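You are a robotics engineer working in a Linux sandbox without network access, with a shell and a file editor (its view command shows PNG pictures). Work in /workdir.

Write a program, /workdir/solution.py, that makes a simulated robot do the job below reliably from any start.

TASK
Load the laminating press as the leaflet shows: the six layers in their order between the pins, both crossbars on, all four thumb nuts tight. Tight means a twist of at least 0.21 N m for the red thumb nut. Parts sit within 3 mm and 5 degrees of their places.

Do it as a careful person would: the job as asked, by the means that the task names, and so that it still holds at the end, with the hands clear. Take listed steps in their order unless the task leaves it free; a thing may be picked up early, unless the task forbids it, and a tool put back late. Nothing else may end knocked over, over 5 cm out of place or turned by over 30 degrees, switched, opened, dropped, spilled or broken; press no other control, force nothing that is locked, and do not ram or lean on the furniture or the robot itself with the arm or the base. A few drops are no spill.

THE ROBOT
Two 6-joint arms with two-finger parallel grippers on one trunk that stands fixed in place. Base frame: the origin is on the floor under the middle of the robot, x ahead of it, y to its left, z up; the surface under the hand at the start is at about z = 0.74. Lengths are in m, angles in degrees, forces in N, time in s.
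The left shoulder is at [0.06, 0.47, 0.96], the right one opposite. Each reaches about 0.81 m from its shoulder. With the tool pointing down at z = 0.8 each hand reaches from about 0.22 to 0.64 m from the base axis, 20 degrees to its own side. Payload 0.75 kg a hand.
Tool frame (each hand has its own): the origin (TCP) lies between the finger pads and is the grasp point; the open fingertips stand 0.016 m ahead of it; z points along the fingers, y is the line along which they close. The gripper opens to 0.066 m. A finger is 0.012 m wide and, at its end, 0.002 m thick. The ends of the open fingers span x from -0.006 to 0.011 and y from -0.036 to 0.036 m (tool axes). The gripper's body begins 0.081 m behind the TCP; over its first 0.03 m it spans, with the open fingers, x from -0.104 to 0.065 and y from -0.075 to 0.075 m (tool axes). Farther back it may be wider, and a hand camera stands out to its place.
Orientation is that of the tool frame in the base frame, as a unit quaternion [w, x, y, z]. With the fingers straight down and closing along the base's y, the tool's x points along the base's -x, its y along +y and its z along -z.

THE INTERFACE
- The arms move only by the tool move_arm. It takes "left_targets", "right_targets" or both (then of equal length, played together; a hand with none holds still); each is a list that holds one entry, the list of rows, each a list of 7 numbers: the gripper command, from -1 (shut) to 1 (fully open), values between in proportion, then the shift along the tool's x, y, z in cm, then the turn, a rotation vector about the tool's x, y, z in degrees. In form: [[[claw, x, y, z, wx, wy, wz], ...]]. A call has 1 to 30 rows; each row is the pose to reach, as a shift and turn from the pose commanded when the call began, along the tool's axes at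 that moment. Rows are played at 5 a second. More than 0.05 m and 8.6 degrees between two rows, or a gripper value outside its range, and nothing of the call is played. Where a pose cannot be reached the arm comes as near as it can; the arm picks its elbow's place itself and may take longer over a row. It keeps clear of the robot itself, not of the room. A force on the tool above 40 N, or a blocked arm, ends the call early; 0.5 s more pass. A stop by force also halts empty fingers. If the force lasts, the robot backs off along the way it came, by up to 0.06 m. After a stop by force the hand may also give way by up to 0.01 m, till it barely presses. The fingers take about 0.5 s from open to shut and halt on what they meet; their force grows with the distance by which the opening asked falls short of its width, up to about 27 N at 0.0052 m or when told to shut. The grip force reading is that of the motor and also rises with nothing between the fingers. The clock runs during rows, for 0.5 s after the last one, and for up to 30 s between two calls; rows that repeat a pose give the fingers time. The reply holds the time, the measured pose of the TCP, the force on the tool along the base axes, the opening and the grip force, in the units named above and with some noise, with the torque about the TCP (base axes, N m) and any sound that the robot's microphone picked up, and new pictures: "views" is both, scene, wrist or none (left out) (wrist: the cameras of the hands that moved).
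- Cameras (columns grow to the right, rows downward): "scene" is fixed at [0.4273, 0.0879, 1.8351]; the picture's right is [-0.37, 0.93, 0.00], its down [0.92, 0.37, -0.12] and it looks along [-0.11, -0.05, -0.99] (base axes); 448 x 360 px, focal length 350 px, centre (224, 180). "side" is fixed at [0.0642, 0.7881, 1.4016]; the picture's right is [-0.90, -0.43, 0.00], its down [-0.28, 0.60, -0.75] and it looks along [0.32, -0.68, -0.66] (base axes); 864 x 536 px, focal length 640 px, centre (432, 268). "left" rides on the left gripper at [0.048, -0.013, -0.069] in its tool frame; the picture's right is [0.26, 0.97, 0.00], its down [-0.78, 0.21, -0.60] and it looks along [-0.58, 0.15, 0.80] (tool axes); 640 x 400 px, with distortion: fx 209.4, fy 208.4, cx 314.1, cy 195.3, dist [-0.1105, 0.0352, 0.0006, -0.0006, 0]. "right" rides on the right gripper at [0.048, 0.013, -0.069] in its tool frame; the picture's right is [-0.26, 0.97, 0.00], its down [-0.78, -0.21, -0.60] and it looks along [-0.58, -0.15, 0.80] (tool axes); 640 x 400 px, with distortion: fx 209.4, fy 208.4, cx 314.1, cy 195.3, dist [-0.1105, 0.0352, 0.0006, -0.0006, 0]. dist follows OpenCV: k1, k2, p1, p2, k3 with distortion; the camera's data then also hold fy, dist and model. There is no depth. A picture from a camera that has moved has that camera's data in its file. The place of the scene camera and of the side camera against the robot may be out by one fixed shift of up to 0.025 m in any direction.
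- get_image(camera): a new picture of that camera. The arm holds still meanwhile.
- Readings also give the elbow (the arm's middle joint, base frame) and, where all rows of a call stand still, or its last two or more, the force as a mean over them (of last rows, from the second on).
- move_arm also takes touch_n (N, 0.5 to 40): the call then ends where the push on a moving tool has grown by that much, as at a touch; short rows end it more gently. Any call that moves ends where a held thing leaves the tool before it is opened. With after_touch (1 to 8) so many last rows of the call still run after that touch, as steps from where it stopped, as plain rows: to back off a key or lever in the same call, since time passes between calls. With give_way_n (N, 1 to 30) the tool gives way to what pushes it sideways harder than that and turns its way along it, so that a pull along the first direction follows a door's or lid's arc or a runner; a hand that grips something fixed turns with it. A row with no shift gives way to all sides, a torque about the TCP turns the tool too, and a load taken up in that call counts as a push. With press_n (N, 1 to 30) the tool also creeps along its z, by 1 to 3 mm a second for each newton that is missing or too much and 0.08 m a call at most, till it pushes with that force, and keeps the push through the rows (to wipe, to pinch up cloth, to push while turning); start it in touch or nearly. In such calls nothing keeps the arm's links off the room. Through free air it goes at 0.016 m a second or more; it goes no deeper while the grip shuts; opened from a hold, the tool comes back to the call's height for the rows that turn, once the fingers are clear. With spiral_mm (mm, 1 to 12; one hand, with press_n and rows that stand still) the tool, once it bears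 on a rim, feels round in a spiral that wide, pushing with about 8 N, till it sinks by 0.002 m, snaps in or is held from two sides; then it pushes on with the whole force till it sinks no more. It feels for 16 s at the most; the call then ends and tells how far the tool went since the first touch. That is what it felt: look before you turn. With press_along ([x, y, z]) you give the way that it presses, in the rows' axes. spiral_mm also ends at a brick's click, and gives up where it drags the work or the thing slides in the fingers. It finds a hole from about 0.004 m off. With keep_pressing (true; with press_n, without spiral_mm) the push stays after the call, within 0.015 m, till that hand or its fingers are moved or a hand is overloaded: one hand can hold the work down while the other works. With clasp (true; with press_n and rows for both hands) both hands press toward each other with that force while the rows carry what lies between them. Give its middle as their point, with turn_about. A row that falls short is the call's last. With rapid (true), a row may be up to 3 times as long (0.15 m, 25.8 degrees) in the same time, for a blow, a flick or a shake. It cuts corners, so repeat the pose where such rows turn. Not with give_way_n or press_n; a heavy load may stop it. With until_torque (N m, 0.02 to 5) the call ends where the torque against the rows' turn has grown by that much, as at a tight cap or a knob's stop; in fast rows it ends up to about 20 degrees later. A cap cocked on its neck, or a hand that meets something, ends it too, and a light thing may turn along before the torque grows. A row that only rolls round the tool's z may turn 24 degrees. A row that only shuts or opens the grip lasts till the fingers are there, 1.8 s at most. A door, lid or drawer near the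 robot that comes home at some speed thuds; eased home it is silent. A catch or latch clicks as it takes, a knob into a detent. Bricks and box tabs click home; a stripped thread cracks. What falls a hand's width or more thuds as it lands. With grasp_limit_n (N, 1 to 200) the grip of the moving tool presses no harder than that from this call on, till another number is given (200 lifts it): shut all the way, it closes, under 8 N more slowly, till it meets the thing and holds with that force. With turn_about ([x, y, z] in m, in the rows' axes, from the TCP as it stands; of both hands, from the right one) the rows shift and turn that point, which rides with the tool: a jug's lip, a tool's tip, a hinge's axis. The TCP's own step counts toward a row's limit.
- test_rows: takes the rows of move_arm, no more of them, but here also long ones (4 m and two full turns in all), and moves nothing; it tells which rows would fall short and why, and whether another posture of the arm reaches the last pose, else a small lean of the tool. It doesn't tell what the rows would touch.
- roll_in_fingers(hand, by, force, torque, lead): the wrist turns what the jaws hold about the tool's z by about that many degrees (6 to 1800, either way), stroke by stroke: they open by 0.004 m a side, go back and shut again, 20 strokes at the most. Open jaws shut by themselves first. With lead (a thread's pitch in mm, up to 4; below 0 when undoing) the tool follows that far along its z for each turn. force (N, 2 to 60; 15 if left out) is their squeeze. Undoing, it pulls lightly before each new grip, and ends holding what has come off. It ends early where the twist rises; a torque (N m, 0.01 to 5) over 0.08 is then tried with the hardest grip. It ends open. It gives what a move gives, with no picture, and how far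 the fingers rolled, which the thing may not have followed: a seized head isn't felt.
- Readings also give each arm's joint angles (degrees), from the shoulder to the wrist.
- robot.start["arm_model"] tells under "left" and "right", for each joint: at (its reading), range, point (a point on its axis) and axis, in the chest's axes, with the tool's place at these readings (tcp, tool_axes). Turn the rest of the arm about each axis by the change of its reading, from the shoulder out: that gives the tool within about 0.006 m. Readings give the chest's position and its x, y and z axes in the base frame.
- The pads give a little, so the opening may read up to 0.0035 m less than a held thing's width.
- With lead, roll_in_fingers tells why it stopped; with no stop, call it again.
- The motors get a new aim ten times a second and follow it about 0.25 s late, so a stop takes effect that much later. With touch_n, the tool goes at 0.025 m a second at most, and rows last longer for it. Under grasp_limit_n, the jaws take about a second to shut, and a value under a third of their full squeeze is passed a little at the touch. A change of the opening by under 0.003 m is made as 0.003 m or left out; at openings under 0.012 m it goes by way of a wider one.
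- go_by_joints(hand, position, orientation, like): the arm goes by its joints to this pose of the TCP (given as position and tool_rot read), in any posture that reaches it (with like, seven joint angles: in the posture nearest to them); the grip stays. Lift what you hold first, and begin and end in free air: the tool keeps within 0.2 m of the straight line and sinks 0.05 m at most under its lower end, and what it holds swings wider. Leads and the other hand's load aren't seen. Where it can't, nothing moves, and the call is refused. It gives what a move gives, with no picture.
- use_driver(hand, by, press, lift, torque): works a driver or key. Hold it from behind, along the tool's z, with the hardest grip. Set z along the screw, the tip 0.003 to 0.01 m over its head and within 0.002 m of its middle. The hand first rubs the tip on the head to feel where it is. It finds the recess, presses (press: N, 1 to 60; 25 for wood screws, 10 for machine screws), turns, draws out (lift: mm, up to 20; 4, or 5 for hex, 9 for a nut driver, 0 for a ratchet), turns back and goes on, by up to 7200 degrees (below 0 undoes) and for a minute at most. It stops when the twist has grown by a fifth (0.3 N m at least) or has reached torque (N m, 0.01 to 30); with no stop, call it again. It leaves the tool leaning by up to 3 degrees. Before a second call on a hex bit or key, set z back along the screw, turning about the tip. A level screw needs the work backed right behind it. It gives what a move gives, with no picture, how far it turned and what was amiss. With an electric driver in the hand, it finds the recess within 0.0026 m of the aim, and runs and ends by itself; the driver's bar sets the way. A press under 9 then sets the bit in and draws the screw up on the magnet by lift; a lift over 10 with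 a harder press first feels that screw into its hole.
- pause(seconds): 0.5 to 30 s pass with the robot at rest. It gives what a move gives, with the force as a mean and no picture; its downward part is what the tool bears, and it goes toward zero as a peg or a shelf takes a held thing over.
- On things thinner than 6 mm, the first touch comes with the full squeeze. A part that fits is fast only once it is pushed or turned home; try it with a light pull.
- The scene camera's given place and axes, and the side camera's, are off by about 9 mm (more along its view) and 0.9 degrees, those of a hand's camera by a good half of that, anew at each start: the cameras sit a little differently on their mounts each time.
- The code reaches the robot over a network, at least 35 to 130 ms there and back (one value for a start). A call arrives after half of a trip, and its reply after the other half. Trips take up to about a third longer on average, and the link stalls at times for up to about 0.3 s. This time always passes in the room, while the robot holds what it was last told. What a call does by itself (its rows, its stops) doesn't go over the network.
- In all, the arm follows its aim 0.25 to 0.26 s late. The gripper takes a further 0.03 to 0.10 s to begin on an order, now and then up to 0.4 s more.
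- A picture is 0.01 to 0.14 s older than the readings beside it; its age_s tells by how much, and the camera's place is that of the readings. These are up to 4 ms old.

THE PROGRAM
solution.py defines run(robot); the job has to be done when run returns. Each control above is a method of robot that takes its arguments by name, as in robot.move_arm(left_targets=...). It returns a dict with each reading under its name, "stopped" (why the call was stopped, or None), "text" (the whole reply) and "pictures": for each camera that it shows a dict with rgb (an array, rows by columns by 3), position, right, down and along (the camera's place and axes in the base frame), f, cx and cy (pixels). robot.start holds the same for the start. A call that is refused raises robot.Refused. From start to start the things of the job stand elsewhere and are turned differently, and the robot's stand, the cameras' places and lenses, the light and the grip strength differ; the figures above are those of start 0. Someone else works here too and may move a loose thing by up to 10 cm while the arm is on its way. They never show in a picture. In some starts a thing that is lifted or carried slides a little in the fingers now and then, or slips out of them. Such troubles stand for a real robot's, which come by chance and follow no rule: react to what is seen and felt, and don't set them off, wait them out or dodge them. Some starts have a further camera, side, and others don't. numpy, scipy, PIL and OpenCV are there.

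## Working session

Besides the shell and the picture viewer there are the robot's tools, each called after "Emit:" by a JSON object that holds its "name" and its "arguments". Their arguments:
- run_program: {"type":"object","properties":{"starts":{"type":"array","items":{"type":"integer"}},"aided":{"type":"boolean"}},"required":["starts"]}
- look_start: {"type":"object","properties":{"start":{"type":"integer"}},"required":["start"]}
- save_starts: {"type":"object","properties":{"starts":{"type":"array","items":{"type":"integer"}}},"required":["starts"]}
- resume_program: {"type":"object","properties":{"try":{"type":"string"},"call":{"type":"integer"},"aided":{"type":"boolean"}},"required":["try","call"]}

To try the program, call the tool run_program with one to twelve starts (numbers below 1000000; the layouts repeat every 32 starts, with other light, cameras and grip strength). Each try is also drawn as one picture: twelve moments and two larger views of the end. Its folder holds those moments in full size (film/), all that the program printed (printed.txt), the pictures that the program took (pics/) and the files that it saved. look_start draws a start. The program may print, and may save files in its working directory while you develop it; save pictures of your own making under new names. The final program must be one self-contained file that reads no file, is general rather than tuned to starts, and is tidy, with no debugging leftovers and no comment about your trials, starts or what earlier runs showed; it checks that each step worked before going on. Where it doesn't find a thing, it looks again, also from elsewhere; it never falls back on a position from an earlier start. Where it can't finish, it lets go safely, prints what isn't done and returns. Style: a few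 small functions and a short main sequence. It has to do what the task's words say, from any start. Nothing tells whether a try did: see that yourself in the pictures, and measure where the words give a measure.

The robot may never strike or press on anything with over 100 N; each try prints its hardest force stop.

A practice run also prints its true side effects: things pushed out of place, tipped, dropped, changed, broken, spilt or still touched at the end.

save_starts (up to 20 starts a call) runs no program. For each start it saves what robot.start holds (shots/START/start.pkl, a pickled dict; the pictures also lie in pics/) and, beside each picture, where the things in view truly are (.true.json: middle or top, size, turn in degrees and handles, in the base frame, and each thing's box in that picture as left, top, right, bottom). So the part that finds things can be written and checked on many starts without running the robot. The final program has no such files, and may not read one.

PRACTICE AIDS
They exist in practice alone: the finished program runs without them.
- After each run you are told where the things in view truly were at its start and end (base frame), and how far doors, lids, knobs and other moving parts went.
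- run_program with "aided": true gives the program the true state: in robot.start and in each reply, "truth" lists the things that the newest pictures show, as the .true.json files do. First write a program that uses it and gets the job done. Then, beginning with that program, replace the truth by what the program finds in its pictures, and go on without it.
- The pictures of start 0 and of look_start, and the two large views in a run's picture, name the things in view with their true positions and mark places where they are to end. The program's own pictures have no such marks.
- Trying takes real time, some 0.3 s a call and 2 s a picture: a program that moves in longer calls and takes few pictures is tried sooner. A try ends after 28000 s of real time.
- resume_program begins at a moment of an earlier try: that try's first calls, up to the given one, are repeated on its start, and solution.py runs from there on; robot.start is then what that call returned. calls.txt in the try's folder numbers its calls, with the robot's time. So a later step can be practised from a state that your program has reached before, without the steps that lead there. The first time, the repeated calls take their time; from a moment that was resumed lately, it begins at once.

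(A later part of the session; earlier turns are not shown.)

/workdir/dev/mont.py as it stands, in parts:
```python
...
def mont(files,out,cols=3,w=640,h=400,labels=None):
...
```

Emit:
{"name": "run_program", "arguments": {"starts": [5000,5001,5002,5003,5004,5005,5006,5007,5008,5009,5010,5011]}}

```text
start 5000: the program ran to its end; ended at 2112 s after 953 calls; force stops 0; side effects: none; picture: runs/038_start5000/film.png
truly, at the start (base frame, m): press bed middle [0.391, -0.003, 0.8], turned -82.0 degrees; cork pad middle [0.478, 0.324, 0.756], turned -78.0 degrees; green backing strip middle [0.304, -0.312, 0.755], turned -88.0 degrees; plywood core middle [0.335, 0.299, 0.763], turned -122.0 degrees; white laminate strip middle [0.321, 0.291, 0.755], turned -78.0 degrees; cork pad middle [0.469, -0.306, 0.756], turned -88.0 degrees; black caul middle [0.356, -0.338, 0.764], turned -58.0 degrees; beech crossbar middle [0.542, 0.093, 0.749], turned 112.0 degrees; beech crossbar middle [0.555, -0.1, 0.749], turned -116.0 degrees; red thumb nut middle [0.639, 0.25, 0.749], turned 160.0 degrees; red thumb nut middle [0.617, 0.187, 0.749], turned -75.0 degrees; red thumb nut middle [0.614, -0.244, 0.749], turned 32.0 degrees; red thumb nut middle [0.563, -0.338, 0.749], turned 136.0 degrees; batten rest middle [0.389, -0.309, 0.747], turned -88.0 degrees; batten rest middle [0.399, 0.308, 0.747], turned -78.0 degrees
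truly, at the end (base frame, m): press bed middle [0.332, 0.063, 0.8], turned -94.0 degrees; cork pad middle [0.332, 0.063, 0.772], turned -94.0 degrees; green backing strip middle [0.332, 0.063, 0.776], turned -94.0 degrees; plywood core middle [0.332, 0.062, 0.784], turned -94.0 degrees; white laminate strip middle [0.331, 0.063, 0.793], turned -94.0 degrees; cork pad middle [0.332, 0.063, 0.796], turned -95.0 degrees; black caul middle [0.332, 0.062, 0.808], turned 86.0 degrees; beech crossbar middle [0.335, 0.119, 0.826], turned -4.0 degrees; beech crossbar middle [0.328, 0.009, 0.826], turned -4.0 degrees; red thumb nut middle [0.386, 0.114, 0.843], turned 149.0 degrees; red thumb nut middle [0.378, 0.004, 0.843], turned -35.0 degrees; red thumb nut middle [0.286, 0.121, 0.844], turned -38.0 degrees; red thumb nut middle [0.278, 0.012, 0.844], turned 1.0 degrees
The press is loaded and its four thumb nuts are tight.

start 5001: the program ran to its end; ended at 1967 s after 887 calls; force stops 0; side effects: none; picture: runs/038_start5001/film.png
truly, at the start (base frame, m): press bed middle [0.4, 0.124, 0.8], turned -93.0 degrees; cork pad middle [0.499, 0.434, 0.756], turned -90.0 degrees; green backing strip middle [0.32, -0.231, 0.755], turned -68.0 degrees; plywood core middle [0.402, 0.457, 0.762], turned 79.0 degrees; white laminate strip middle [0.339, 0.433, 0.755], turned -90.0 degrees; cork pad middle [0.473, -0.171, 0.756], turned -68.0 degrees; black caul middle [0.361, -0.204, 0.764], turned 108.0 degrees; beech crossbar middle [0.587, 0.163, 0.749], turned -87.0 degrees; beech crossbar middle [0.531, 0.058, 0.749], turned -94.0 degrees; red thumb nut middle [0.685, 0.305, 0.749], turned -50.0 degrees; red thumb nut middle [0.571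, 0.306, 0.749], turned -69.0 degrees; red thumb nut middle [0.593, -0.003, 0.749], turned -122.0 degrees; red thumb nut middle [0.594, -0.089, 0.749], turned 101.0 degrees; batten rest middle [0.399, -0.2, 0.747], turned -68.0 degrees; batten rest middle [0.419, 0.433, 0.747], turned -90.0 degrees
truly, at the end (base frame, m): press bed middle [0.311, 0.038, 0.8], turned -95.0 degrees; cork pad middle [0.31, 0.038, 0.772], turned -94.0 degrees; green backing strip middle [0.31, 0.038, 0.776], turned -95.0 degrees; plywood core middle [0.311, 0.038, 0.784], turned -95.0 degrees; white laminate strip middle [0.311, 0.038, 0.793], turned -95.0 degrees; cork pad middle [0.311, 0.038, 0.796], turned -95.0 degrees; black caul middle [0.31, 0.038, 0.808], turned 85.0 degrees; beech crossbar middle [0.315, 0.092, 0.826], turned 175.0 degrees; beech crossbar middle [0.306, -0.016, 0.826], turned -5.0 degrees; red thumb nut middle [0.365, 0.089, 0.843], turned 30.0 degrees; red thumb nut middle [0.265, 0.097, 0.844], turned 35.0 degrees; red thumb nut middle [0.356, -0.021, 0.843], turned 98.0 degrees; red thumb nut middle [0.256, -0.012, 0.844], turned -173.0 degrees
The press is loaded and its four thumb nuts are tight.

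start 5002: the program ran to its end; ended at 1889 s after 861 calls; force stops 0; side effects: none; picture: runs/038_start5002/film.png
truly, at the start (base frame, m): press bed middle [0.401, 0.07, 0.8], turned 80.0 degrees; cork pad middle [0.526, 0.355, 0.756], turned -91.0 degrees; green backing strip middle [0.359, -0.259, 0.755], turned -79.0 degrees; plywood core middle [0.394, 0.361, 0.763], turned -129.0 degrees; white laminate strip middle [0.366, 0.357, 0.755], turned -91.0 degrees; cork pad middle [0.521, -0.228, 0.756], turned -79.0 degrees; black caul middle [0.415, -0.261, 0.764], turned -107.0 degrees; beech crossbar middle [0.544, 0.117, 0.749], turned -96.0 degrees; beech crossbar middle [0.574, -0.039, 0.749], turned -112.0 degrees; red thumb nut middle [0.693, 0.375, 0.749], turned -63.0 degrees; red thumb nut middle [0.678, 0.289, 0.749], turned 3.0 degrees; red thumb nut middle [0.667, -0.102, 0.749], turned -82.0 degrees; red thumb nut middle [0.641, -0.2, 0.749], turned -102.0 degrees; batten rest middle [0.446, 0.356, 0.747], turned -91.0 degrees; batten rest middle [0.442, -0.243, 0.747], turned -79.0 degrees
truly, at the end (base frame, m): press bed middle [0.362, 0.011, 0.8], turned 89.0 degrees; cork pad middle [0.362, 0.011, 0.772], turned -91.0 degrees; green backing strip middle [0.362, 0.012, 0.776], turned -91.0 degrees; plywood core middle [0.362, 0.012, 0.784], turned 89.0 degrees; white laminate strip middle [0.361, 0.012, 0.793], turned -91.0 degrees; cork pad middle [0.362, 0.011, 0.796], turned -91.0 degrees; black caul middle [0.362, 0.011, 0.808], turned -91.0 degrees; beech crossbar middle [0.364, 0.067, 0.826], turned 178.0 degrees; beech crossbar middle [0.362, -0.043, 0.826], turned 179.0 degrees; red thumb nut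 middle [0.313, 0.067, 0.844], turned 146.0 degrees; red thumb nut middle [0.413, 0.065, 0.843], turned 81.0 degrees; red thumb nut middle [0.411, -0.045, 0.843], turned -159.0 degrees; red thumb nut middle [0.311, -0.043, 0.844], turned 26.0 degrees
The press is loaded and its four thumb nuts are tight.

start 5003: the program ran to its end; ended at 994 s after 313 calls; force stops 0; side effects: none; picture: runs/038_start5003/film.png
truly, at the start (base frame, m): press bed middle [0.437, 0.001, 0.8], turned -104.0 degrees; cork pad middle [0.472, 0.273, 0.756], turned -90.0 degrees; green backing strip middle [0.314, -0.301, 0.755], turned -100.0 degrees; plywood core middle [0.311, 0.358, 0.763], turned 101.0 degrees; white laminate strip middle [0.312, 0.273, 0.755], turned -90.0 degrees; cork pad middle [0.477, -0.329, 0.756], turned -100.0 degrees; black caul middle [0.309, -0.355, 0.765], turned -134.0 degrees; beech crossbar middle [0.603, 0.072, 0.749], turned -87.0 degrees; beech crossbar middle [0.597, -0.086, 0.749], turned -92.0 degrees; red thumb nut middle [0.615, 0.259, 0.749], turned -97.0 degrees; red thumb nut middle [0.615, 0.181, 0.749], turned -80.0 degrees; red thumb nut middle [0.594, -0.234, 0.749], turned -76.0 degrees; red thumb nut middle [0.593, -0.384, 0.749], turned 126.0 degrees; batten rest middle [0.392, 0.273, 0.747], turned -90.0 degrees; batten rest middle [0.398, -0.315, 0.747], turned -100.0 degrees
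truly, at the end (base frame, m): press bed middle [0.374, -0.01, 0.8], turned -118.0 degrees; cork pad middle [0.472, 0.273, 0.756], turned -90.0 degrees; green backing strip middle [0.409, -0.034, 0.797], turned -118.0 degrees; plywood core middle [0.311, 0.358, 0.763], turned 101.0 degrees; white laminate strip middle [0.312, 0.273, 0.755], turned -90.0 degrees; cork pad middle [0.374, -0.009, 0.772], turned -118.0 degrees; black caul middle [0.37, -0.493, 0.749], turned 180.0 degrees; beech crossbar middle [0.603, 0.072, 0.749], turned -87.0 degrees; beech crossbar middle [0.597, -0.086, 0.749], turned -92.0 degrees; red thumb nut middle [0.615, 0.259, 0.749], turned -97.0 degrees; red thumb nut middle [0.615, 0.181, 0.749], turned -80.0 degrees; red thumb nut middle [0.594, -0.234, 0.749], turned -76.0 degrees; red thumb nut middle [0.593, -0.384, 0.749], turned 126.0 degrees
Stopped: no green backing strip is in sight. Not loaded: green backing strip, plywood core, white laminate strip, cork pad, black caul, crossbar, crossbar, thumb nut, thumb nut, thumb nut, thumb nut. The thumb nuts are not all tight.

start 5004: the program ran to its end; ended at 2187 s after 984 calls; force stops 0; side effects: none; picture: runs/038_start5004/film.png
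truly, at the start (base frame, m): press bed middle [0.393, -0.017, 0.8], turned -99.0 degrees; cork pad middle [0.478, 0.3, 0.756], turned -78.0 degrees; green backing strip middle [0.311, -0.316, 0.755], turned -91.0 degrees; plywood core middle [0.351, 0.334, 0.763], turned -54.0 degrees; white laminate strip middle [0.321, 0.268, 0.755], turned -79.0 degrees; cork pad middle [0.476, -0.32, 0.756], turned -91.0 degrees; black caul middle [0.36, -0.343, 0.764], turned -67.0 degrees; beech crossbar middle [0.626, 0.062, 0.749], turned -94.0 degrees; beech crossbar middle [0.551, -0.014, 0.749], turned 112.0 degrees; red thumb nut middle [0.652, 0.282, 0.749], turned 12.0 degrees; red thumb nut middle [0.576, 0.257, 0.749], turned -67.0 degrees; red thumb nut middle [0.575, -0.129, 0.749], turned -129.0 degrees; red thumb nut middle [0.621, -0.299, 0.749], turned 86.0 degrees; batten rest middle [0.399, 0.284, 0.747], turned -78.0 degrees; batten rest middle [0.396, -0.318, 0.747], turned -91.0 degrees
truly, at the end (base frame, m): press bed middle [0.354, 0.005, 0.8], turned -88.0 degrees; cork pad middle [0.354, 0.004, 0.796], turned -88.0 degrees; green backing strip middle [0.354, 0.005, 0.776], turned -88.0 degrees; plywood core middle [0.354, 0.005, 0.784], turned -88.0 degrees; white laminate strip middle [0.354, 0.005, 0.793], turned -88.0 degrees; cork pad middle [0.354, 0.005, 0.772], turned -88.0 degrees; black caul middle [0.353, 0.004, 0.808], turned -88.0 degrees; beech crossbar middle [0.352, 0.06, 0.826], turned -178.0 degrees; beech crossbar middle [0.355, -0.051, 0.826], turned -178.0 degrees; red thumb nut middle [0.402, 0.062, 0.844], turned 176.0 degrees; red thumb nut middle [0.302, 0.058, 0.844], turned -59.0 degrees; red thumb nut middle [0.406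, -0.048, 0.844], turned 154.0 degrees; red thumb nut middle [0.306, -0.052, 0.844], turned -127.0 degrees
The press is loaded and its four thumb nuts are tight.

start 5005: the program ran to its end; ended at 1983 s after 855 calls; force stops 0; side effects: none; picture: runs/038_start5005/film.png
truly, at the start (base frame, m): press bed middle [0.408, -0.024, 0.8], turned -95.0 degrees; cork pad middle [0.426, 0.256, 0.756], turned -91.0 degrees; green backing strip middle [0.269, -0.29, 0.755], turned -102.0 degrees; plywood core middle [0.244, -0.001, 0.747], turned 88.0 degrees; white laminate strip middle [0.266, 0.257, 0.755], turned -91.0 degrees; cork pad middle [0.43, -0.325, 0.756], turned -102.0 degrees; black caul middle [0.288, -0.326, 0.765], turned -106.0 degrees; beech crossbar middle [0.576, -0.016, 0.749], turned -91.0 degrees; beech crossbar middle [0.527, -0.123, 0.749], turned -93.0 degrees; red thumb nut middle [0.621, 0.26, 0.749], turned 95.0 degrees; red thumb nut middle [0.558, 0.161, 0.749], turned -102.0 degrees; red thumb nut middle [0.517, -0.25, 0.749], turned -86.0 degrees; red thumb nut middle [0.551, -0.342, 0.749], turned 108.0 degrees; batten rest middle [0.346, 0.256, 0.747], turned -91.0 degrees; batten rest middle [0.352, -0.308, 0.747], turned -102.0 degrees; leaflet middle [0.731, -0.093, 0.873], turned -84.0 degrees
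truly, at the end (base frame, m): press bed middle [0.332, -0.023, 0.8], turned -83.0 degrees; cork pad middle [0.332, -0.024, 0.796], turned -83.0 degrees; green backing strip middle [0.332, -0.024, 0.776], turned -83.0 degrees; plywood core middle [0.333, -0.024, 0.784], turned 97.0 degrees; white laminate strip middle [0.332, -0.023, 0.793], turned -83.0 degrees; cork pad middle [0.332, -0.024, 0.772], turned -83.0 degrees; black caul middle [0.332, -0.024, 0.808], turned -83.0 degrees; beech crossbar middle [0.326, 0.031, 0.826], turned -173.0 degrees; beech crossbar middle [0.338, -0.078, 0.826], turned 7.0 degrees; red thumb nut middle [0.375, 0.037, 0.844], turned 118.0 degrees; red thumb nut middle [0.276, 0.025, 0.844], turned -75.0 degrees; red thumb nut middle [0.388, -0.072, 0.844], turned -128.0 degrees; red thumb nut middle [0.289, -0.084, 0.844], turned -85.0 degrees
The press is loaded and its four thumb nuts are tight.

start 5006: the program ran to its end; ended at 1991 s after 894 calls; force stops 0; side effects: none; picture: runs/038_start5006/film.png
truly, at the start (base frame, m): press bed middle [0.401, -0.012, 0.8], turned -173.0 degrees; cork pad middle [0.47, 0.271, 0.756], turned -97.0 degrees; green backing strip middle [0.312, -0.24, 0.755], turned -90.0 degrees; plywood core middle [0.341, 0.373, 0.763], turned -19.0 degrees; white laminate strip middle [0.312, 0.292, 0.755], turned -97.0 degrees; cork pad middle [0.477, -0.241, 0.756], turned -90.0 degrees; black caul middle [0.349, -0.231, 0.765], turned 62.0 degrees; beech crossbar middle [0.575, 0.14, 0.749], turned -90.0 degrees; beech crossbar middle [0.582, -0.041, 0.749], turned -92.0 degrees; red thumb nut middle [0.694, 0.411, 0.749], turned -13.0 degrees; red thumb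 nut middle [0.576, 0.291, 0.749], turned 103.0 degrees; red thumb nut middle [0.57, -0.182, 0.749], turned -66.0 degrees; red thumb nut middle [0.631, -0.24, 0.749], turned -111.0 degrees; batten rest middle [0.391, 0.281, 0.747], turned -97.0 degrees; batten rest middle [0.397, -0.241, 0.747], turned -90.0 degrees; leaflet middle [0.747, 0.031, 0.873], turned -101.0 degrees
truly, at the end (base frame, m): press bed middle [0.378, -0.002, 0.8], turned -175.0 degrees; cork pad middle [0.379, -0.001, 0.772], turned 5.0 degrees; green backing strip middle [0.378, -0.002, 0.776], turned -175.0 degrees; plywood core middle [0.379, -0.001, 0.784], turned 5.0 degrees; white laminate strip middle [0.379, -0.001, 0.793], turned 5.0 degrees; cork pad middle [0.378, -0.002, 0.796], turned -175.0 degrees; black caul middle [0.379, -0.002, 0.808], turned 5.0 degrees; beech crossbar middle [0.323, -0.007, 0.826], turned 95.0 degrees; beech crossbar middle [0.433, 0.002, 0.826], turned -85.0 degrees; red thumb nut middle [0.429, 0.053, 0.844], turned 127.0 degrees; red thumb nut middle [0.319, 0.044, 0.844], turned -136.0 degrees; red thumb nut middle [0.328, -0.056, 0.843], turned 77.0 degrees; red thumb nut middle [0.437, -0.047, 0.843], turned 129.0 degrees
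The press is loaded and its four thumb nuts are tight.

start 5007: the program ran to its end; ended at 2112 s after 994 calls; force stops 0; side effects: none; picture: runs/038_start5007/film.png
truly, at the start (base frame, m): press bed middle [0.377, 0.037, 0.8], turned -80.0 degrees; cork pad middle [0.423, 0.311, 0.756], turned -104.0 degrees; green backing strip middle [0.261, -0.265, 0.763], turned -81.0 degrees; plywood core middle [0.234, 0.091, 0.747], turned -92.0 degrees; white laminate strip middle [0.268, 0.35, 0.755], turned -104.0 degrees; cork pad middle [0.424, -0.238, 0.756], turned -81.0 degrees; black caul middle [0.322, -0.347, 0.761], turned -70.0 degrees; beech crossbar middle [0.545, 0.131, 0.749], turned -90.0 degrees; beech crossbar middle [0.519, -0.04, 0.749], turned -90.0 degrees; red thumb nut middle [0.53, 0.381, 0.749], turned 80.0 degrees; red thumb nut middle [0.525, 0.274, 0.749], turned -110.0 degrees; red thumb nut middle [0.528, -0.192, 0.749], turned -18.0 degrees; red thumb nut middle [0.625, -0.172, 0.749], turned -170.0 degrees; batten rest middle [0.346, 0.331, 0.747], turned -104.0 degrees; batten rest middle [0.345, -0.251, 0.747], turned -81.0 degrees; leaflet middle [0.733, 0.111, 0.873], turned -72.0 degrees
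truly, at the end (base frame, m): press bed middle [0.367, 0.008, 0.8], turned -84.0 degrees; cork pad middle [0.367, 0.008, 0.772], turned -84.0 degrees; green backing strip middle [0.367, 0.008, 0.776], turned -84.0 degrees; plywood core middle [0.366, 0.009, 0.784], turned 96.0 degrees; white laminate strip middle [0.366, 0.008, 0.793], turned -84.0 degrees; cork pad middle [0.366, 0.008, 0.796], turned -84.0 degrees; black caul middle [0.367, 0.008, 0.808], turned 96.0 degrees; beech crossbar middle [0.36, 0.062, 0.826], turned -174.0 degrees; beech crossbar middle [0.371, -0.047, 0.826], turned 6.0 degrees; red thumb nut middle [0.311, 0.058, 0.843], turned 147.0 degrees; red thumb nut middle [0.411, 0.068, 0.844], turned -73.0 degrees; red thumb nut middle [0.323, -0.052, 0.843], turned 84.0 degrees; red thumb nut middle [0.422, -0.041, 0.844], turned -125.0 degrees
The press is loaded and its four thumb nuts are tight.

start 5008: the program ran to its end; ended at 2103 s after 927 calls; force stops 0; side effects: none; picture: runs/038_start5008/film.png
truly, at the start (base frame, m): press bed middle [0.455, -0.056, 0.8], turned 97.0 degrees; cork pad middle [0.53, 0.226, 0.756], turned -94.0 degrees; green backing strip middle [0.378, -0.359, 0.755], turned -82.0 degrees; plywood core middle [0.442, 0.27, 0.762], turned 103.0 degrees; white laminate strip middle [0.37, 0.238, 0.755], turned -94.0 degrees; cork pad middle [0.542, -0.336, 0.756], turned -82.0 degrees; black caul middle [0.402, -0.43, 0.765], turned 60.0 degrees; beech crossbar middle [0.619, 0.036, 0.749], turned -79.0 degrees; beech crossbar middle [0.615, -0.134, 0.749], turned 64.0 degrees; red thumb nut middle [0.689, 0.186, 0.749], turned -65.0 degrees; red thumb nut middle [0.618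, 0.197, 0.749], turned -87.0 degrees; red thumb nut middle [0.632, -0.255, 0.749], turned -82.0 degrees; red thumb nut middle [0.625, -0.38, 0.749], turned -75.0 degrees; batten rest middle [0.462, -0.347, 0.747], turned -82.0 degrees; batten rest middle [0.45, 0.232, 0.747], turned -94.0 degrees
truly, at the end (base frame, m): press bed middle [0.353, -0.002, 0.8], turned 89.0 degrees; cork pad middle [0.353, -0.003, 0.796], turned -91.0 degrees; green backing strip middle [0.354, -0.003, 0.776], turned -91.0 degrees; plywood core middle [0.354, -0.002, 0.784], turned 89.0 degrees; white laminate strip middle [0.353, -0.002, 0.793], turned -91.0 degrees; cork pad middle [0.353, -0.003, 0.772], turned -91.0 degrees; black caul middle [0.353, -0.003, 0.808], turned 89.0 degrees; beech crossbar middle [0.354, 0.052, 0.826], turned -1.0 degrees; beech crossbar middle [0.353, -0.058, 0.826], turned 179.0 degrees; red thumb nut middle [0.404, 0.052, 0.844], turned -128.0 degrees; red thumb nut middle [0.304, 0.053, 0.844], turned 103.0 degrees; red thumb nut middle [0.403, -0.058, 0.844], turned -134.0 degrees; red thumb nut middle [0.303, -0.057, 0.844], turned 120.0 degrees
The press is loaded and its four thumb nuts are tight.

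start 5009: the program ran to its end; ended at 1858 s after 846 calls; force stops 0; side effects: none; picture: runs/038_start5009/film.png
truly, at the start (base frame, m): press bed middle [0.392, 0.024, 0.8], turned 85.0 degrees; cork pad middle [0.417, 0.286, 0.756], turned -93.0 degrees; green backing strip middle [0.272, -0.244, 0.763], turned -90.0 degrees; plywood core middle [0.256, 0.338, 0.763], turned 103.0 degrees; white laminate strip middle [0.258, 0.293, 0.755], turned -93.0 degrees; cork pad middle [0.437, -0.244, 0.756], turned -90.0 degrees; black caul middle [0.316, -0.335, 0.761], turned 94.0 degrees; beech crossbar middle [0.543, 0.149, 0.749], turned -78.0 degrees; beech crossbar middle [0.555, -0.017, 0.749], turned -106.0 degrees; red thumb nut middle [0.614, 0.313, 0.749], turned 137.0 degrees; red thumb nut middle [0.539, 0.309, 0.749], turned -105.0 degrees; red thumb nut middle [0.512, -0.153, 0.749], turned -106.0 degrees; red thumb nut middle [0.652, -0.255, 0.749], turned -90.0 degrees; batten rest middle [0.357, -0.243, 0.747], turned -90.0 degrees; batten rest middle [0.337, 0.289, 0.747], turned -93.0 degrees
truly, at the end (base frame, m): press bed middle [0.364, 0.01, 0.8], turned 85.0 degrees; cork pad middle [0.364, 0.009, 0.772], turned -94.0 degrees; green backing strip middle [0.364, 0.01, 0.776], turned -95.0 degrees; plywood core middle [0.364, 0.01, 0.784], turned 86.0 degrees; white laminate strip middle [0.364, 0.01, 0.793], turned -95.0 degrees; cork pad middle [0.364, 0.009, 0.796], turned -95.0 degrees; black caul middle [0.364, 0.009, 0.808], turned -95.0 degrees; beech crossbar middle [0.367, 0.064, 0.826], turned -6.0 degrees; beech crossbar middle [0.36, -0.044, 0.826], turned -5.0 degrees; red thumb nut middle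 [0.418, 0.06, 0.843], turned 102.0 degrees; red thumb nut middle [0.318, 0.068, 0.844], turned -40.0 degrees; red thumb nut middle [0.31, -0.041, 0.844], turned 111.0 degrees; red thumb nut middle [0.409, -0.049, 0.843], turned -53.0 degrees
The press is loaded and its four thumb nuts are tight.

start 5010: the program ran to its end; ended at 2454 s after 1077 calls; force stops 0; side effects: none; picture: runs/038_start5010/film.png
truly, at the start (base frame, m): press bed middle [0.449, 0.076, 0.8], turned -84.0 degrees; cork pad middle [0.486, 0.379, 0.756], turned -90.0 degrees; green backing strip middle [0.297, -0.228, 0.761], turned -85.0 degrees; plywood core middle [0.352, 0.455, 0.763], turned -99.0 degrees; white laminate strip middle [0.326, 0.38, 0.755], turned -90.0 degrees; cork pad middle [0.462, -0.213, 0.756], turned -85.0 degrees; black caul middle [0.264, -0.08, 0.758], turned -87.0 degrees; beech crossbar middle [0.576, 0.178, 0.749], turned -94.0 degrees; beech crossbar middle [0.577, 0.015, 0.749], turned -89.0 degrees; red thumb nut middle [0.562, 0.379, 0.749], turned -85.0 degrees; red thumb nut middle [0.576, 0.293, 0.749], turned -78.0 degrees; red thumb nut middle [0.587, -0.125, 0.749], turned 147.0 degrees; red thumb nut middle [0.594, -0.224, 0.749], turned -91.0 degrees; batten rest middle [0.406, 0.379, 0.747], turned -90.0 degrees; batten rest middle [0.382, -0.22, 0.747], turned -85.0 degrees; leaflet middle [0.743, 0.184, 0.873], turned -80.0 degrees
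truly, at the end (base frame, m): press bed middle [0.328, 0.019, 0.8], turned -86.0 degrees; cork pad middle [0.328, 0.02, 0.772], turned -86.0 degrees; green backing strip middle [0.329, 0.019, 0.776], turned -86.0 degrees; plywood core middle [0.328, 0.019, 0.784], turned 94.0 degrees; white laminate strip middle [0.328, 0.019, 0.793], turned -86.0 degrees; cork pad middle [0.328, 0.019, 0.796], turned -86.0 degrees; black caul middle [0.328, 0.019, 0.808], turned -86.0 degrees; beech crossbar middle [0.324, 0.074, 0.826], turned -177.0 degrees; beech crossbar middle [0.331, -0.035, 0.826], turned 4.0 degrees; red thumb nut middle [0.274, 0.07, 0.843], turned -27.0 degrees; red thumb nut middle [0.374, 0.078, 0.844], turned -67.0 degrees; red thumb nut middle [0.382, -0.032, 0.844], turned 170.0 degrees; red thumb nut middle [0.282, -0.039, 0.843], turned 57.0 degrees
The press is loaded and its four thumb nuts are tight.

start 5011: the program ran to its end; ended at 1907 s after 869 calls; force stops 1, the hardest at 47 N; side effects: none; picture: runs/038_start5011/film.png
truly, at the start (base frame, m): press bed middle [0.415, 0.041, 0.8], turned 84.0 degrees; cork pad middle [0.52, 0.393, 0.756], turned -81.0 degrees; green backing strip middle [0.362, -0.242, 0.755], turned -83.0 degrees; plywood core middle [0.395, 0.385, 0.763], turned -69.0 degrees; white laminate strip middle [0.362, 0.369, 0.755], turned -81.0 degrees; cork pad middle [0.526, -0.221, 0.756], turned -83.0 degrees; black caul middle [0.396, -0.318, 0.765], turned 125.0 degrees; beech crossbar middle [0.608, 0.088, 0.749], turned 165.0 degrees; beech crossbar middle [0.635, -0.058, 0.749], turned -71.0 degrees; red thumb nut middle [0.664, 0.326, 0.749], turned -109.0 degrees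; red thumb nut middle [0.558, 0.191, 0.749], turned -105.0 degrees; red thumb nut middle [0.539, -0.071, 0.749], turned -99.0 degrees; red thumb nut middle [0.658, -0.208, 0.749], turned -57.0 degrees; batten rest middle [0.446, -0.231, 0.747], turned -83.0 degrees; batten rest middle [0.441, 0.381, 0.747], turned -81.0 degrees
truly, at the end (base frame, m): press bed middle [0.359, 0.01, 0.8], turned 83.0 degrees; cork pad middle [0.36, 0.011, 0.772], turned -96.0 degrees; green backing strip middle [0.359, 0.01, 0.776], turned 83.0 degrees; plywood core middle [0.359, 0.01, 0.784], turned -97.0 degrees; white laminate strip middle [0.36, 0.011, 0.793], turned -96.0 degrees; cork pad middle [0.359, 0.01, 0.796], turned -97.0 degrees; black caul middle [0.359, 0.01, 0.808], turned -97.0 degrees; beech crossbar middle [0.365, 0.065, 0.826], turned -7.0 degrees; beech crossbar middle [0.353, -0.044, 0.826], turned -6.0 degrees; red thumb nut middle [0.415, 0.059, 0.843], turned -157.0 degrees; red thumb nut middle [0.316, 0.07, 0.844], turned 26.0 degrees; red thumb nut middle [0.303, -0.039, 0.844], turned 65.0 degrees; red thumb nut middle [0.403, -0.05, 0.843], turned 21.0 degrees
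The press is loaded and its four thumb nuts are tight.
```

```bash
cd /workdir; ls runs/038_start5003 runs/038_start5003/pics | head -30; ls runs/038_start5003/pics | wc -l; grep -n -i -E "stop|thud" runs/038_start5003/calls.txt | head; head -5 runs/038_start5003/calls.txt; grep -n -i -E "stop|thud" runs/038_start5011/calls.txt | cut -c1-300| head
```

```text
runs/038_start5003:
calls.txt
film
film.png
pics
printed.txt
solution.py

runs/038_start5003/pics:
000_left.json
000_left.png
000_right.json
000_right.png
000_scene.json
000_scene.png
000_side.json
000_side.png
009_scene.json
009_scene.png
013_left.json
013_left.png
016_left.json
016_left.png
019_left.json
019_left.png
022_left.json
022_left.png
025_left.json
025_left.png
028_left.json
190
1 6.8 s move_arm
2 8.9 s move_arm
3 9.7 s go_by_joints
4 16.3 s move_arm
5 17.0 s move_arm
```

View /workdir/runs/038_start5003/film.png

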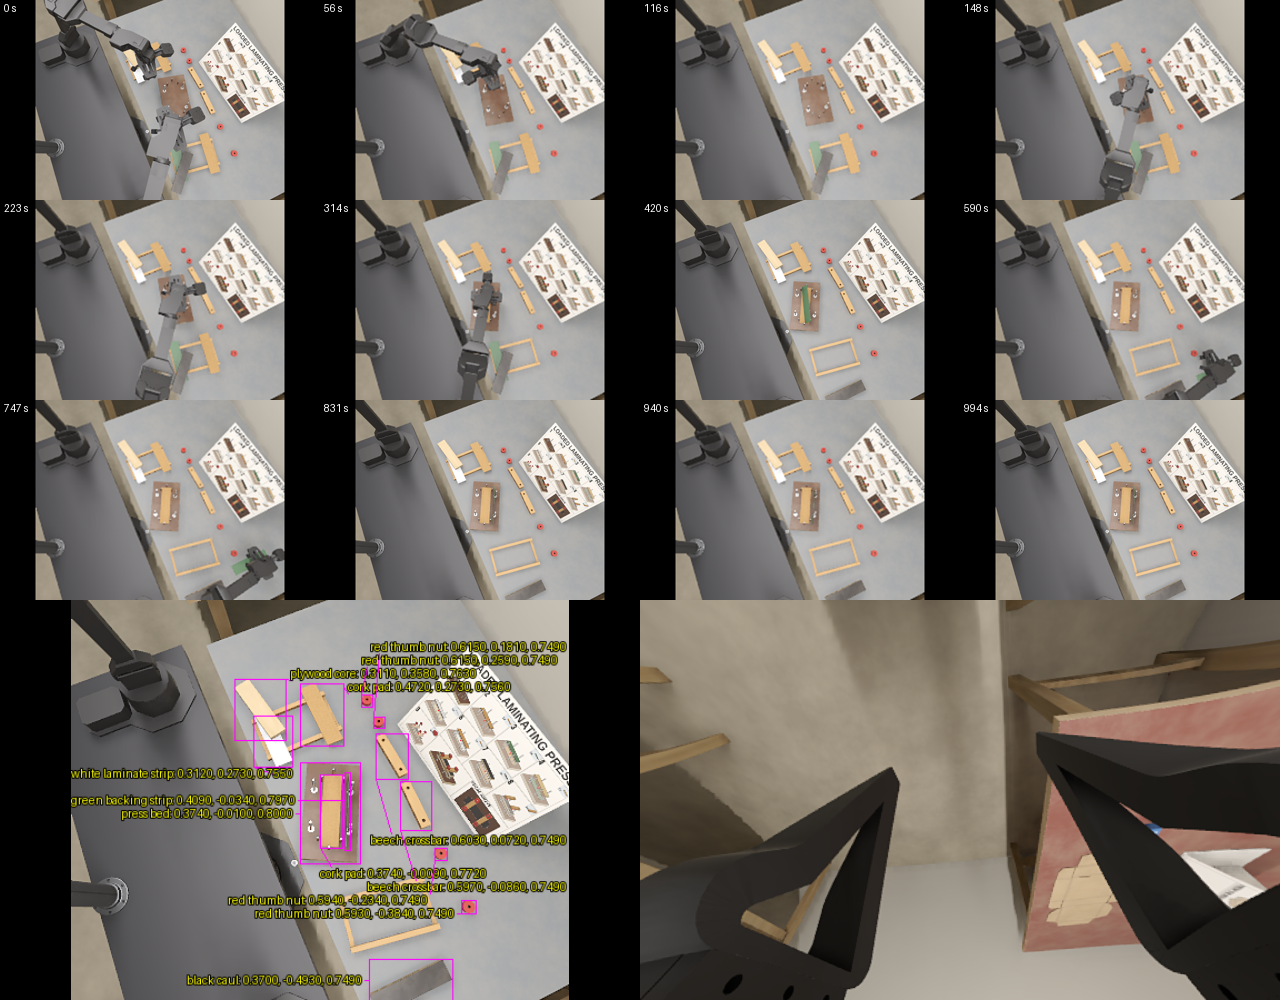

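```bash
cd /workdir && cat dev/mont.py; ls runs/038_start5003/pics/*.png | sed 's/.*pics.//; s/.png//' | tr '\n' ' '; echo; sed -n '150,275p' runs/038_start5003/calls.txt | awk '{printf "%s:%s:%s ", $1,$2,substr($4,1,3)}'
```

```text
import sys
from PIL import Image, ImageDraw
def mont(files,out,cols=3,w=640,h=400,labels=None):
    rows=(len(files)+cols-1)//cols
    W=Image.new('RGB',(w*cols,h*rows))
    for i,f in enumerate(files):
        im=Image.open(f) if isinstance(f,str) else Image.fromarray(f)
        im=im.convert('RGB').resize((w,h),Image.LANCZOS)
        t=labels[i] if labels else (f.split('/')[-1] if isinstance(f,str) else str(i))
        ImageDraw.Draw(im).text((3,3),str(t),fill=(255,255,0))
        W.paste(im,((i%cols)*w,(i//cols)*h))
    W.save(out)
if __name__=='__main__':
    mont(sys.argv[2:],'/workdir/pics/a.png',int(sys.argv[1]))
000_left 000_right 000_scene 000_side 009_scene 013_left 016_left 019_left 022_left 025_left 028_left 031_left 035_left 037_left 041_scene 045_right 048_right 051_right 054_right 057_right 059_right 062_right 065_right 068_right 071_scene 075_right 092_scene 094_right 099_right 105_right 107_right 109_right 114_right 120_right 123_right 125_right 129_right 143_right 147_right 154_right 156_right 165_scene 168_left 171_left 174_left 181_right 184_right 186_right 191_right 204_right 209_right 211_right 216_right 225_scene 227_right 229_right 231_right 237_right 242_right 248_scene 251_right 255_right 259_right 264_right 270_right 275_scene 278_right 282_right 286_right 290_scene 292_left 294_left 296_left 298_left 300_left 304_right 306_right 308_right 310_right 312_right 316_scene 319_right 323_right 326_right 331_scene 333_left 335_left 337_left 339_left 341_left 345_right 347_right 349_right 351_right 353_right 
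150:478.9:get 151:485.4:mov 152:486.6:mov 153:486.6:get 154:490.6:mov 155:490.6:get 156:504.2:mov 157:509.6:mov 158:513.9:mov 159:513.9:get 160:519.1:mov 161:520.7:mov 162:522.8:mov 163:524.8:mov 164:529.3:mov 165:531.7:mov 166:535.2:mov 167:536.6:mov 168:538.8:mov 169:541.1:mov 170:544.2:mov 171:544.3:get 172:550.9:mov 173:557.4:mov 174:560.2:mov 175:560.2:get 176:564.2:mov 177:564.2:get 178:576.3:mov 179:581.0:mov 180:587.6:mov 181:589.1:mov 182:589.2:get 183:590.0:mov 184:590.7:mov 185:591.5:mov 186:593.6:mov 187:596.0:mov 188:602.3:mov 189:603.1:go_ 190:603.1:get 191:614.1:mov 192:614.2:get 193:616.9:mov 194:617.0:get 195:622.5:mov 196:622.6:get 197:635.2:mov 198:640.0:mov 199:646.5:mov 200:648.0:mov 201:648.1:get 202:653.7:mov 203:656.2:mov 204:658.6:mov 205:661.1:mov 206:661.2:get 207:663.7:mov 208:670.2:mov 209:671.4:mov 210:672.1:go_ 211:672.2:get 212:683.5:mov 213:685.7:mov 214:685.8:get 215:692.4:mov 216:698.9:mov 217:701.8:mov 218:701.8:get 219:708.4:mov 220:713.9:mov 221:714.0:get 222:726.6:mov 223:731.4:mov 224:737.9:mov 225:739.5:mov 226:739.5:get 227:744.5:mov 228:747.3:mov 229:749.8:mov 230:752.5:mov 231:752.6:get 232:757.5:mov 233:764.1:mov 234:767.4:mov 235:768.2:go_ 236:768.2:get 237:779.4:mov 238:782.9:mov 239:782.9:get 240:789.5:mov 241:796.1:mov 242:798.8:mov 243:798.9:get 244:805.4:mov 245:811.0:mov 246:811.0:get 247:826.9:mov 248:830.3:mov 249:831.0:go_ 250:831.1:get 251:839.5:mov 252:839.5:get 253:842.2:mov 254:842.2:get 255:844.7:mov 256:844.8:get 257:847.7:mov 258:847.7:get 259:850.6:mov 260:850.6:get 261:857.1:mov 262:857.9:go_ 263:862.6:mov 264:862.7:get 265:865.4:mov 266:865.4:get 267:867.9:mov 268:867.9:get 269:870.8:mov 270:870.9:get 271:873.7:mov 272:873.8:get 273:880.2:mov 274:881.0:go_ 275:881.0:get 
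```

```bash
cd /workdir && python3 - <<'E'
import sys; sys.path.insert(0,'dev')
from mont import mont
fs=[f'runs/038_start5003/pics/{n}.png' for n in '154_right 156_right 165_scene 174_left 186_right 191_right 204_right 209_right 211_right 216_right 227_right 231_right 237_right 242_right 251_right 259_right 264_right 270_right 278_right 286_right'.split()]
mont(fs,'pics/a.png',4,440,275)
E
```

```text
(no output)
```

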